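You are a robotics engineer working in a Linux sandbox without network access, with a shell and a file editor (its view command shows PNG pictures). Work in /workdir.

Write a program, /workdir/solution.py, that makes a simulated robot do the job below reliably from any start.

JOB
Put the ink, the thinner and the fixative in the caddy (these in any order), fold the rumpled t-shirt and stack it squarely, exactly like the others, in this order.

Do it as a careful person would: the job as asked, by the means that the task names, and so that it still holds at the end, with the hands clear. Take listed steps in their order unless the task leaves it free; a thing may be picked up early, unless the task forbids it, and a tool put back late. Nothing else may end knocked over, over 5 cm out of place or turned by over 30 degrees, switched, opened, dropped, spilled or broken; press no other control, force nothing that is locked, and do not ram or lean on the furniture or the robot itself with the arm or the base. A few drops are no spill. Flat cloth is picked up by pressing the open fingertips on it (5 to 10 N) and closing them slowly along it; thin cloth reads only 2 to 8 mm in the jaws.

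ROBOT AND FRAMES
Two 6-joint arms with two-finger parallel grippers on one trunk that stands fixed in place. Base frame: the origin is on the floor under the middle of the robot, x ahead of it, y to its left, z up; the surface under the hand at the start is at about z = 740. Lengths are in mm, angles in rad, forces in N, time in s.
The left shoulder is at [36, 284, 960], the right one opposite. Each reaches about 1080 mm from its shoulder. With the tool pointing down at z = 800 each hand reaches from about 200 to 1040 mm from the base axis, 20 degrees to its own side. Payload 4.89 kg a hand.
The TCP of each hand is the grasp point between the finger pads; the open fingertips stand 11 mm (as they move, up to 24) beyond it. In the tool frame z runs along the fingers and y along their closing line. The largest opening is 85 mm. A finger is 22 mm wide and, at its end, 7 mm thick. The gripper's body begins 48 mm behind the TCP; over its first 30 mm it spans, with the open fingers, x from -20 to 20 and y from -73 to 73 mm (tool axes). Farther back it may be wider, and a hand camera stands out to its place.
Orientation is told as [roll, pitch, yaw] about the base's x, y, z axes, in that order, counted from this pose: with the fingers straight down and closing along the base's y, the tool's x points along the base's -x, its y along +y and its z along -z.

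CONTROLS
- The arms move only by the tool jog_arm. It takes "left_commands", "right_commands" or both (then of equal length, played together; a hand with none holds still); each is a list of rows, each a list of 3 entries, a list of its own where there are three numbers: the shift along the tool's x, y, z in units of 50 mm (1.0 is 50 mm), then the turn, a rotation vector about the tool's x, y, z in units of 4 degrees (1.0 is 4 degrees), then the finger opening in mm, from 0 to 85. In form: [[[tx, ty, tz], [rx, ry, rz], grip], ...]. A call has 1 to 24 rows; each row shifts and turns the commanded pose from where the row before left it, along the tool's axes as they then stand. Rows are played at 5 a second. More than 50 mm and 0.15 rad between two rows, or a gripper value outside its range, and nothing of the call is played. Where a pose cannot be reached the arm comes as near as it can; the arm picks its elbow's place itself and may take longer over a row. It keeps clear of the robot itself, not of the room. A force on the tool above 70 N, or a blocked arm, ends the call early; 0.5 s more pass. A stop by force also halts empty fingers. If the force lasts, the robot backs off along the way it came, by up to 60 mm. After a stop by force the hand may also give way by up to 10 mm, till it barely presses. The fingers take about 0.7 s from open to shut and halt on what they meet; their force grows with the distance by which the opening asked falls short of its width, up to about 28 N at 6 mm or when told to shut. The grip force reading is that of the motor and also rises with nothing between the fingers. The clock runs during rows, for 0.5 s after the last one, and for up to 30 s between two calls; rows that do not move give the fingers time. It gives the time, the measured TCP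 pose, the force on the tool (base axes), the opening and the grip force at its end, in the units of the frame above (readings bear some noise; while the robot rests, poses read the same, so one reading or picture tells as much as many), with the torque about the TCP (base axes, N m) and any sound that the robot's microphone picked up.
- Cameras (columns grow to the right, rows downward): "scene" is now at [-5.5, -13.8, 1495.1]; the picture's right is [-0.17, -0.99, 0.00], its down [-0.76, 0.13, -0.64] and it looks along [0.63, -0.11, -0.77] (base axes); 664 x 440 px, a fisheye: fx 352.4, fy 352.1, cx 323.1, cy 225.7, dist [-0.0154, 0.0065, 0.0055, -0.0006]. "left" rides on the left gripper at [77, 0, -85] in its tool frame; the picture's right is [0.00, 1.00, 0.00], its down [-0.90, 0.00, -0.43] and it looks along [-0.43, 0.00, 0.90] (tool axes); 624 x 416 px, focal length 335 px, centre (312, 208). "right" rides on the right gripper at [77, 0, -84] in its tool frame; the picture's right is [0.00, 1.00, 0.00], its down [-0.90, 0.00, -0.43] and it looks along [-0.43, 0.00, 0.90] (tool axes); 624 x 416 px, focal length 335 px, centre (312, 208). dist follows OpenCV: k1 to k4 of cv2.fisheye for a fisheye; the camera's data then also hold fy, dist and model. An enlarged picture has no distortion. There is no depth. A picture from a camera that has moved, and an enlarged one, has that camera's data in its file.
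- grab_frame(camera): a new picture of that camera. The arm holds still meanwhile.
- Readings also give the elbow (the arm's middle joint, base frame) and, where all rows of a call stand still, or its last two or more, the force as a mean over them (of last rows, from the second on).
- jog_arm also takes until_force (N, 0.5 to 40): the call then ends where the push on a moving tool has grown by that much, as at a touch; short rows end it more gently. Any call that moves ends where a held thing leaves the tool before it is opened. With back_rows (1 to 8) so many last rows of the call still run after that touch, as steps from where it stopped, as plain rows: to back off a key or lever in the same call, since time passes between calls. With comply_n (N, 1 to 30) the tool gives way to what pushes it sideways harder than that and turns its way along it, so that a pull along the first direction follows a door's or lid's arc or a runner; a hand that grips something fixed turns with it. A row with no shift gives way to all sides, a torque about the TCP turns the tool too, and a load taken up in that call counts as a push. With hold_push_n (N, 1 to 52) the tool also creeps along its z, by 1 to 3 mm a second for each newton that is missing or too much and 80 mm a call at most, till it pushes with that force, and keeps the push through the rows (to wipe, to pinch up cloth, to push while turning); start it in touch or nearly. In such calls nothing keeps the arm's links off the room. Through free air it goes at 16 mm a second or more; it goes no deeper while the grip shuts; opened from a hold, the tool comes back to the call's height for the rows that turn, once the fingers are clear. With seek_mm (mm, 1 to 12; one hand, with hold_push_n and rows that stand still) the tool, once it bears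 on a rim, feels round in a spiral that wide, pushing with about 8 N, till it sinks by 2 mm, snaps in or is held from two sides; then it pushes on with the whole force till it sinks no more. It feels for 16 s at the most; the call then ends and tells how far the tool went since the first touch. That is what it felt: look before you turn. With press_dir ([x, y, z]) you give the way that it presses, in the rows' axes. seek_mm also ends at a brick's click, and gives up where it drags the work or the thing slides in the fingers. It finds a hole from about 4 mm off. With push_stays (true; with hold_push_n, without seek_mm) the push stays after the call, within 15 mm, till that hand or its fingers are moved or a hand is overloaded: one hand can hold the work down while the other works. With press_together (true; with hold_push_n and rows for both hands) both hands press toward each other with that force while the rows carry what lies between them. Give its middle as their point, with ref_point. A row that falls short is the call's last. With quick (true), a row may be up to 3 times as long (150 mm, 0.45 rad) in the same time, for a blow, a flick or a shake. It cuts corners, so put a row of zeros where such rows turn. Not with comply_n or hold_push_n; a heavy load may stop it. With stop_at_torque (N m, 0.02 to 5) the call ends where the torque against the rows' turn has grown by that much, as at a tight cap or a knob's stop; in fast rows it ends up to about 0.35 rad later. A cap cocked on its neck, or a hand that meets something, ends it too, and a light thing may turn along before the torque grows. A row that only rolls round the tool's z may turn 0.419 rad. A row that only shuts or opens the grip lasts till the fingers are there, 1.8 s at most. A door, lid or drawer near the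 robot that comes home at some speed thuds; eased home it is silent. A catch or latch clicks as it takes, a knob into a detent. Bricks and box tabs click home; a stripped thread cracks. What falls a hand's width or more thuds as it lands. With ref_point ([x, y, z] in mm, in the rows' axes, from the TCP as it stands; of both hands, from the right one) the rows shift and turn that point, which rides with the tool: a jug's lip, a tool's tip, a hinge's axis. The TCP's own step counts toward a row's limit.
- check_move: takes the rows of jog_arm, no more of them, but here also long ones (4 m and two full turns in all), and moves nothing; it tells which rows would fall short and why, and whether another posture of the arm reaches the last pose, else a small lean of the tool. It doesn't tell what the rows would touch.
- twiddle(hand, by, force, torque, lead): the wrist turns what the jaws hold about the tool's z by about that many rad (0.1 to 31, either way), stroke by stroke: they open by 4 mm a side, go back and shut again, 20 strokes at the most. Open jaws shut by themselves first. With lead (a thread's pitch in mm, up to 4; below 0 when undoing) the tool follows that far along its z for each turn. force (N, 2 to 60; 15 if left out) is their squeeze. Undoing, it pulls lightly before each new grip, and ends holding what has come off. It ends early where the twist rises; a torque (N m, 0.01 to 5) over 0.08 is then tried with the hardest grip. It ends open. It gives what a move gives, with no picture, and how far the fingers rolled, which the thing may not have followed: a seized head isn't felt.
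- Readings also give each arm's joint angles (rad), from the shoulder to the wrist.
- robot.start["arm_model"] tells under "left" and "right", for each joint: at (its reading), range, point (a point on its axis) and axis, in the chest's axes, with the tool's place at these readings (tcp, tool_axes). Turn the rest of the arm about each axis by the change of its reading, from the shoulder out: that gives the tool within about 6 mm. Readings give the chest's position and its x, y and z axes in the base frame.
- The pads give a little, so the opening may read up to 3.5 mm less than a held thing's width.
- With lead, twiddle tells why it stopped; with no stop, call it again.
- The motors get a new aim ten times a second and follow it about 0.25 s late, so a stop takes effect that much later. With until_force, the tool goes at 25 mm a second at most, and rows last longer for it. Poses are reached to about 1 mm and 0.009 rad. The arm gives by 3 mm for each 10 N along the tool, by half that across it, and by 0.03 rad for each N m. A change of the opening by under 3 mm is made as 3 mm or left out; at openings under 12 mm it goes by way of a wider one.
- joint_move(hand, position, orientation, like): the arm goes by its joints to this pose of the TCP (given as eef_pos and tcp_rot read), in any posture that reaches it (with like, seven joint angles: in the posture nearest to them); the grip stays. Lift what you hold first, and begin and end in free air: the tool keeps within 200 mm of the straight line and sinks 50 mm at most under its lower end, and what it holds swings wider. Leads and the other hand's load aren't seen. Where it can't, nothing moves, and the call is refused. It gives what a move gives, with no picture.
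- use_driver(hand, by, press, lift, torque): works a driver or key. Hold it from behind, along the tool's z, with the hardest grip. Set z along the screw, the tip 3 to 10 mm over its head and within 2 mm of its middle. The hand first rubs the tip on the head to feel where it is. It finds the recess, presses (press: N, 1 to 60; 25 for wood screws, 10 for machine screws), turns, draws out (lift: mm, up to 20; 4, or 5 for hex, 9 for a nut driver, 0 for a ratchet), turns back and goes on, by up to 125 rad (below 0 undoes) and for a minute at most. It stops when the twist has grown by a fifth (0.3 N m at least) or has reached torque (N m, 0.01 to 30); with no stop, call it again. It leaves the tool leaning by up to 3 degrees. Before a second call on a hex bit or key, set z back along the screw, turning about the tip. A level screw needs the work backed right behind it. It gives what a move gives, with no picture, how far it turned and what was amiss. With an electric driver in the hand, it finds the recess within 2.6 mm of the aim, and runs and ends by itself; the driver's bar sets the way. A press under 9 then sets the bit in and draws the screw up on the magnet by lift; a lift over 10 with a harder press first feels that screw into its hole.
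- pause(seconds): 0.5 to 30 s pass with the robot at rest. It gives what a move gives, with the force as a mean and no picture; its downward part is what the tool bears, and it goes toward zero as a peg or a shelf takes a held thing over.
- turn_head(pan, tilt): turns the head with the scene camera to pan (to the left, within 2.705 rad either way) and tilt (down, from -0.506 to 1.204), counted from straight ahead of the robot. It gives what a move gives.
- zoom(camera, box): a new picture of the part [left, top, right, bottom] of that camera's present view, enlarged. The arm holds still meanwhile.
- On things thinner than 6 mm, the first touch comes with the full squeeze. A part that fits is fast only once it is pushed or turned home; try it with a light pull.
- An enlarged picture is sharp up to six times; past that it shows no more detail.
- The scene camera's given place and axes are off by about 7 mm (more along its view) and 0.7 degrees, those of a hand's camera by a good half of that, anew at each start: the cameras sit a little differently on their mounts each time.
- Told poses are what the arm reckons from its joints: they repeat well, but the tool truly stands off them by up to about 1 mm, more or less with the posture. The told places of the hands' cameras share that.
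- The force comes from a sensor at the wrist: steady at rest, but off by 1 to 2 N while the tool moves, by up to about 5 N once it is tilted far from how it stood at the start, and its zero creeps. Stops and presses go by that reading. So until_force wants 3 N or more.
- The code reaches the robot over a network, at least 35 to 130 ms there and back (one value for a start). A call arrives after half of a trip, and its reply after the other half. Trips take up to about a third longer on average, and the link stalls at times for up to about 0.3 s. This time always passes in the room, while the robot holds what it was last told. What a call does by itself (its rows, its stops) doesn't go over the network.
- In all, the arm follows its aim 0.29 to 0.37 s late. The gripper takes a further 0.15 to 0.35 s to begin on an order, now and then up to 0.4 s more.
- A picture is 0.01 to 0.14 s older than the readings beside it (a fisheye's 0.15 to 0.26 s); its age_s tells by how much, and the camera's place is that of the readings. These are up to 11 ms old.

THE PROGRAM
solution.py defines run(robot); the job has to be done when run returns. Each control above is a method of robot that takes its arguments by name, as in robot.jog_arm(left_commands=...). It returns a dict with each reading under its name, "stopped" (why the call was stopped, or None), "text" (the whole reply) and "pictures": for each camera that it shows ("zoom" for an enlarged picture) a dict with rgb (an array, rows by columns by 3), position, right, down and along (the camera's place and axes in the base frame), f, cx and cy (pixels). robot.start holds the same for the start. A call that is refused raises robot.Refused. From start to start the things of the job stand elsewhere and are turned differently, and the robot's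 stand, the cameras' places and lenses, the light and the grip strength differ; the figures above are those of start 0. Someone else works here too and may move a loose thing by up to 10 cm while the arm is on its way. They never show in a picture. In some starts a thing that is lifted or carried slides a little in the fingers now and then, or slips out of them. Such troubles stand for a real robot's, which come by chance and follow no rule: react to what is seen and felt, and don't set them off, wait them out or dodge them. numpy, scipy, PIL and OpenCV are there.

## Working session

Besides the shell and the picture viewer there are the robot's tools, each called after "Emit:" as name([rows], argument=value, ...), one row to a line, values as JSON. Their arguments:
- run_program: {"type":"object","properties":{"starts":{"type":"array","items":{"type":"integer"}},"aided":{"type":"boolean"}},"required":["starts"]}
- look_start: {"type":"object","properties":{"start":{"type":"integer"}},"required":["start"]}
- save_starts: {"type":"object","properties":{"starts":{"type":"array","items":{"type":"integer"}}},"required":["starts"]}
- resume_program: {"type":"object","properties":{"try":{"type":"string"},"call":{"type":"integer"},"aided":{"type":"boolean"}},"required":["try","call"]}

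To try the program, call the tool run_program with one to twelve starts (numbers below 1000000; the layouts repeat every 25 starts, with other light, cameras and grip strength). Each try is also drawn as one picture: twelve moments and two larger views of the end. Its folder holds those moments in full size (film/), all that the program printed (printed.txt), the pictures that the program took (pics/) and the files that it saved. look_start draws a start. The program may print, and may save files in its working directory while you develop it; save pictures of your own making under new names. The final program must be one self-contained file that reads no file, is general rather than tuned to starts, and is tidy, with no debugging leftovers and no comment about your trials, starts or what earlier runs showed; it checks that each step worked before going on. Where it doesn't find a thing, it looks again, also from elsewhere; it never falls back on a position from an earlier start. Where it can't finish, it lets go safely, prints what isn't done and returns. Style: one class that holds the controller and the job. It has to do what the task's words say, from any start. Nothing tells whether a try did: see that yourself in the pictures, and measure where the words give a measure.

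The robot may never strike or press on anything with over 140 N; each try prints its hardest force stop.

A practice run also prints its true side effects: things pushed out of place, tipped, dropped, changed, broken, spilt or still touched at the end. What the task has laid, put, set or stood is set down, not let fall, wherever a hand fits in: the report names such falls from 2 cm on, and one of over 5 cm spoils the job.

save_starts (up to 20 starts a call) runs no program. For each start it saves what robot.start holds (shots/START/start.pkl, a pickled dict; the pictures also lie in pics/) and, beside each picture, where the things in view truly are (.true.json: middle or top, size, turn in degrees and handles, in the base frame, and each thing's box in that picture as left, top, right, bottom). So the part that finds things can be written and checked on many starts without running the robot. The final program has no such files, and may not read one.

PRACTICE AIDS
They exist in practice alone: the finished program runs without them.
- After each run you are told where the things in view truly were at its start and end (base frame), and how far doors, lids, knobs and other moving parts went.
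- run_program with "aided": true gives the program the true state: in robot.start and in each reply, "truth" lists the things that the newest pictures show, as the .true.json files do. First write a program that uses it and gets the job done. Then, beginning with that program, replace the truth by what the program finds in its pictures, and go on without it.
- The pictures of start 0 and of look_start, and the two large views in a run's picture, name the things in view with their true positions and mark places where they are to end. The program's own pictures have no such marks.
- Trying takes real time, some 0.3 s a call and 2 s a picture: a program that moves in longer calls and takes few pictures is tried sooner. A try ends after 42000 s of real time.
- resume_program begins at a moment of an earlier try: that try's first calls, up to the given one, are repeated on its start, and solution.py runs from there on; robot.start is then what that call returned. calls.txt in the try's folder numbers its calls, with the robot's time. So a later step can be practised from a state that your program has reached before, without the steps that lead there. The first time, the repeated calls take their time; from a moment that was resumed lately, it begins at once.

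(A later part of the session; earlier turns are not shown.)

View /workdir/view/a.png

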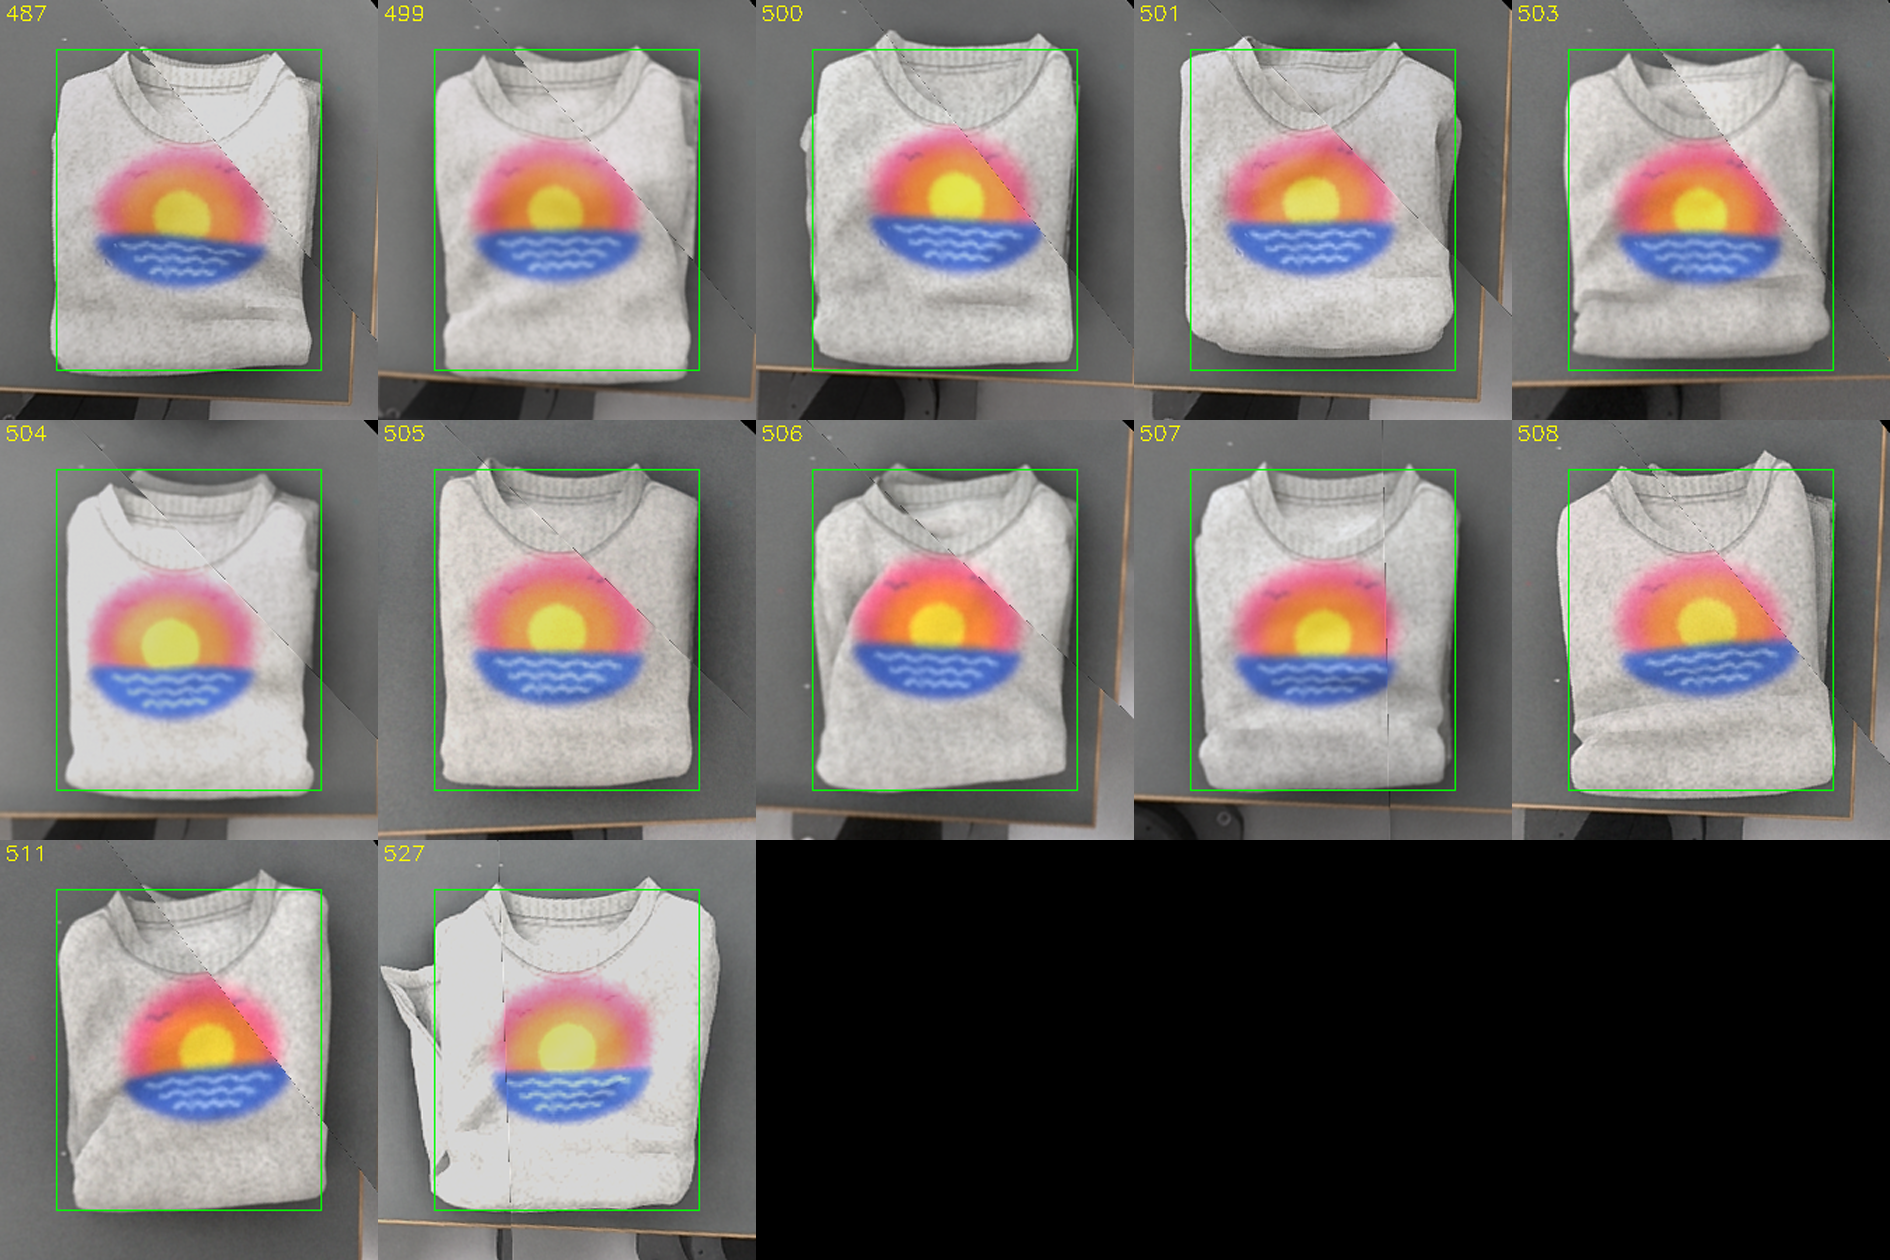

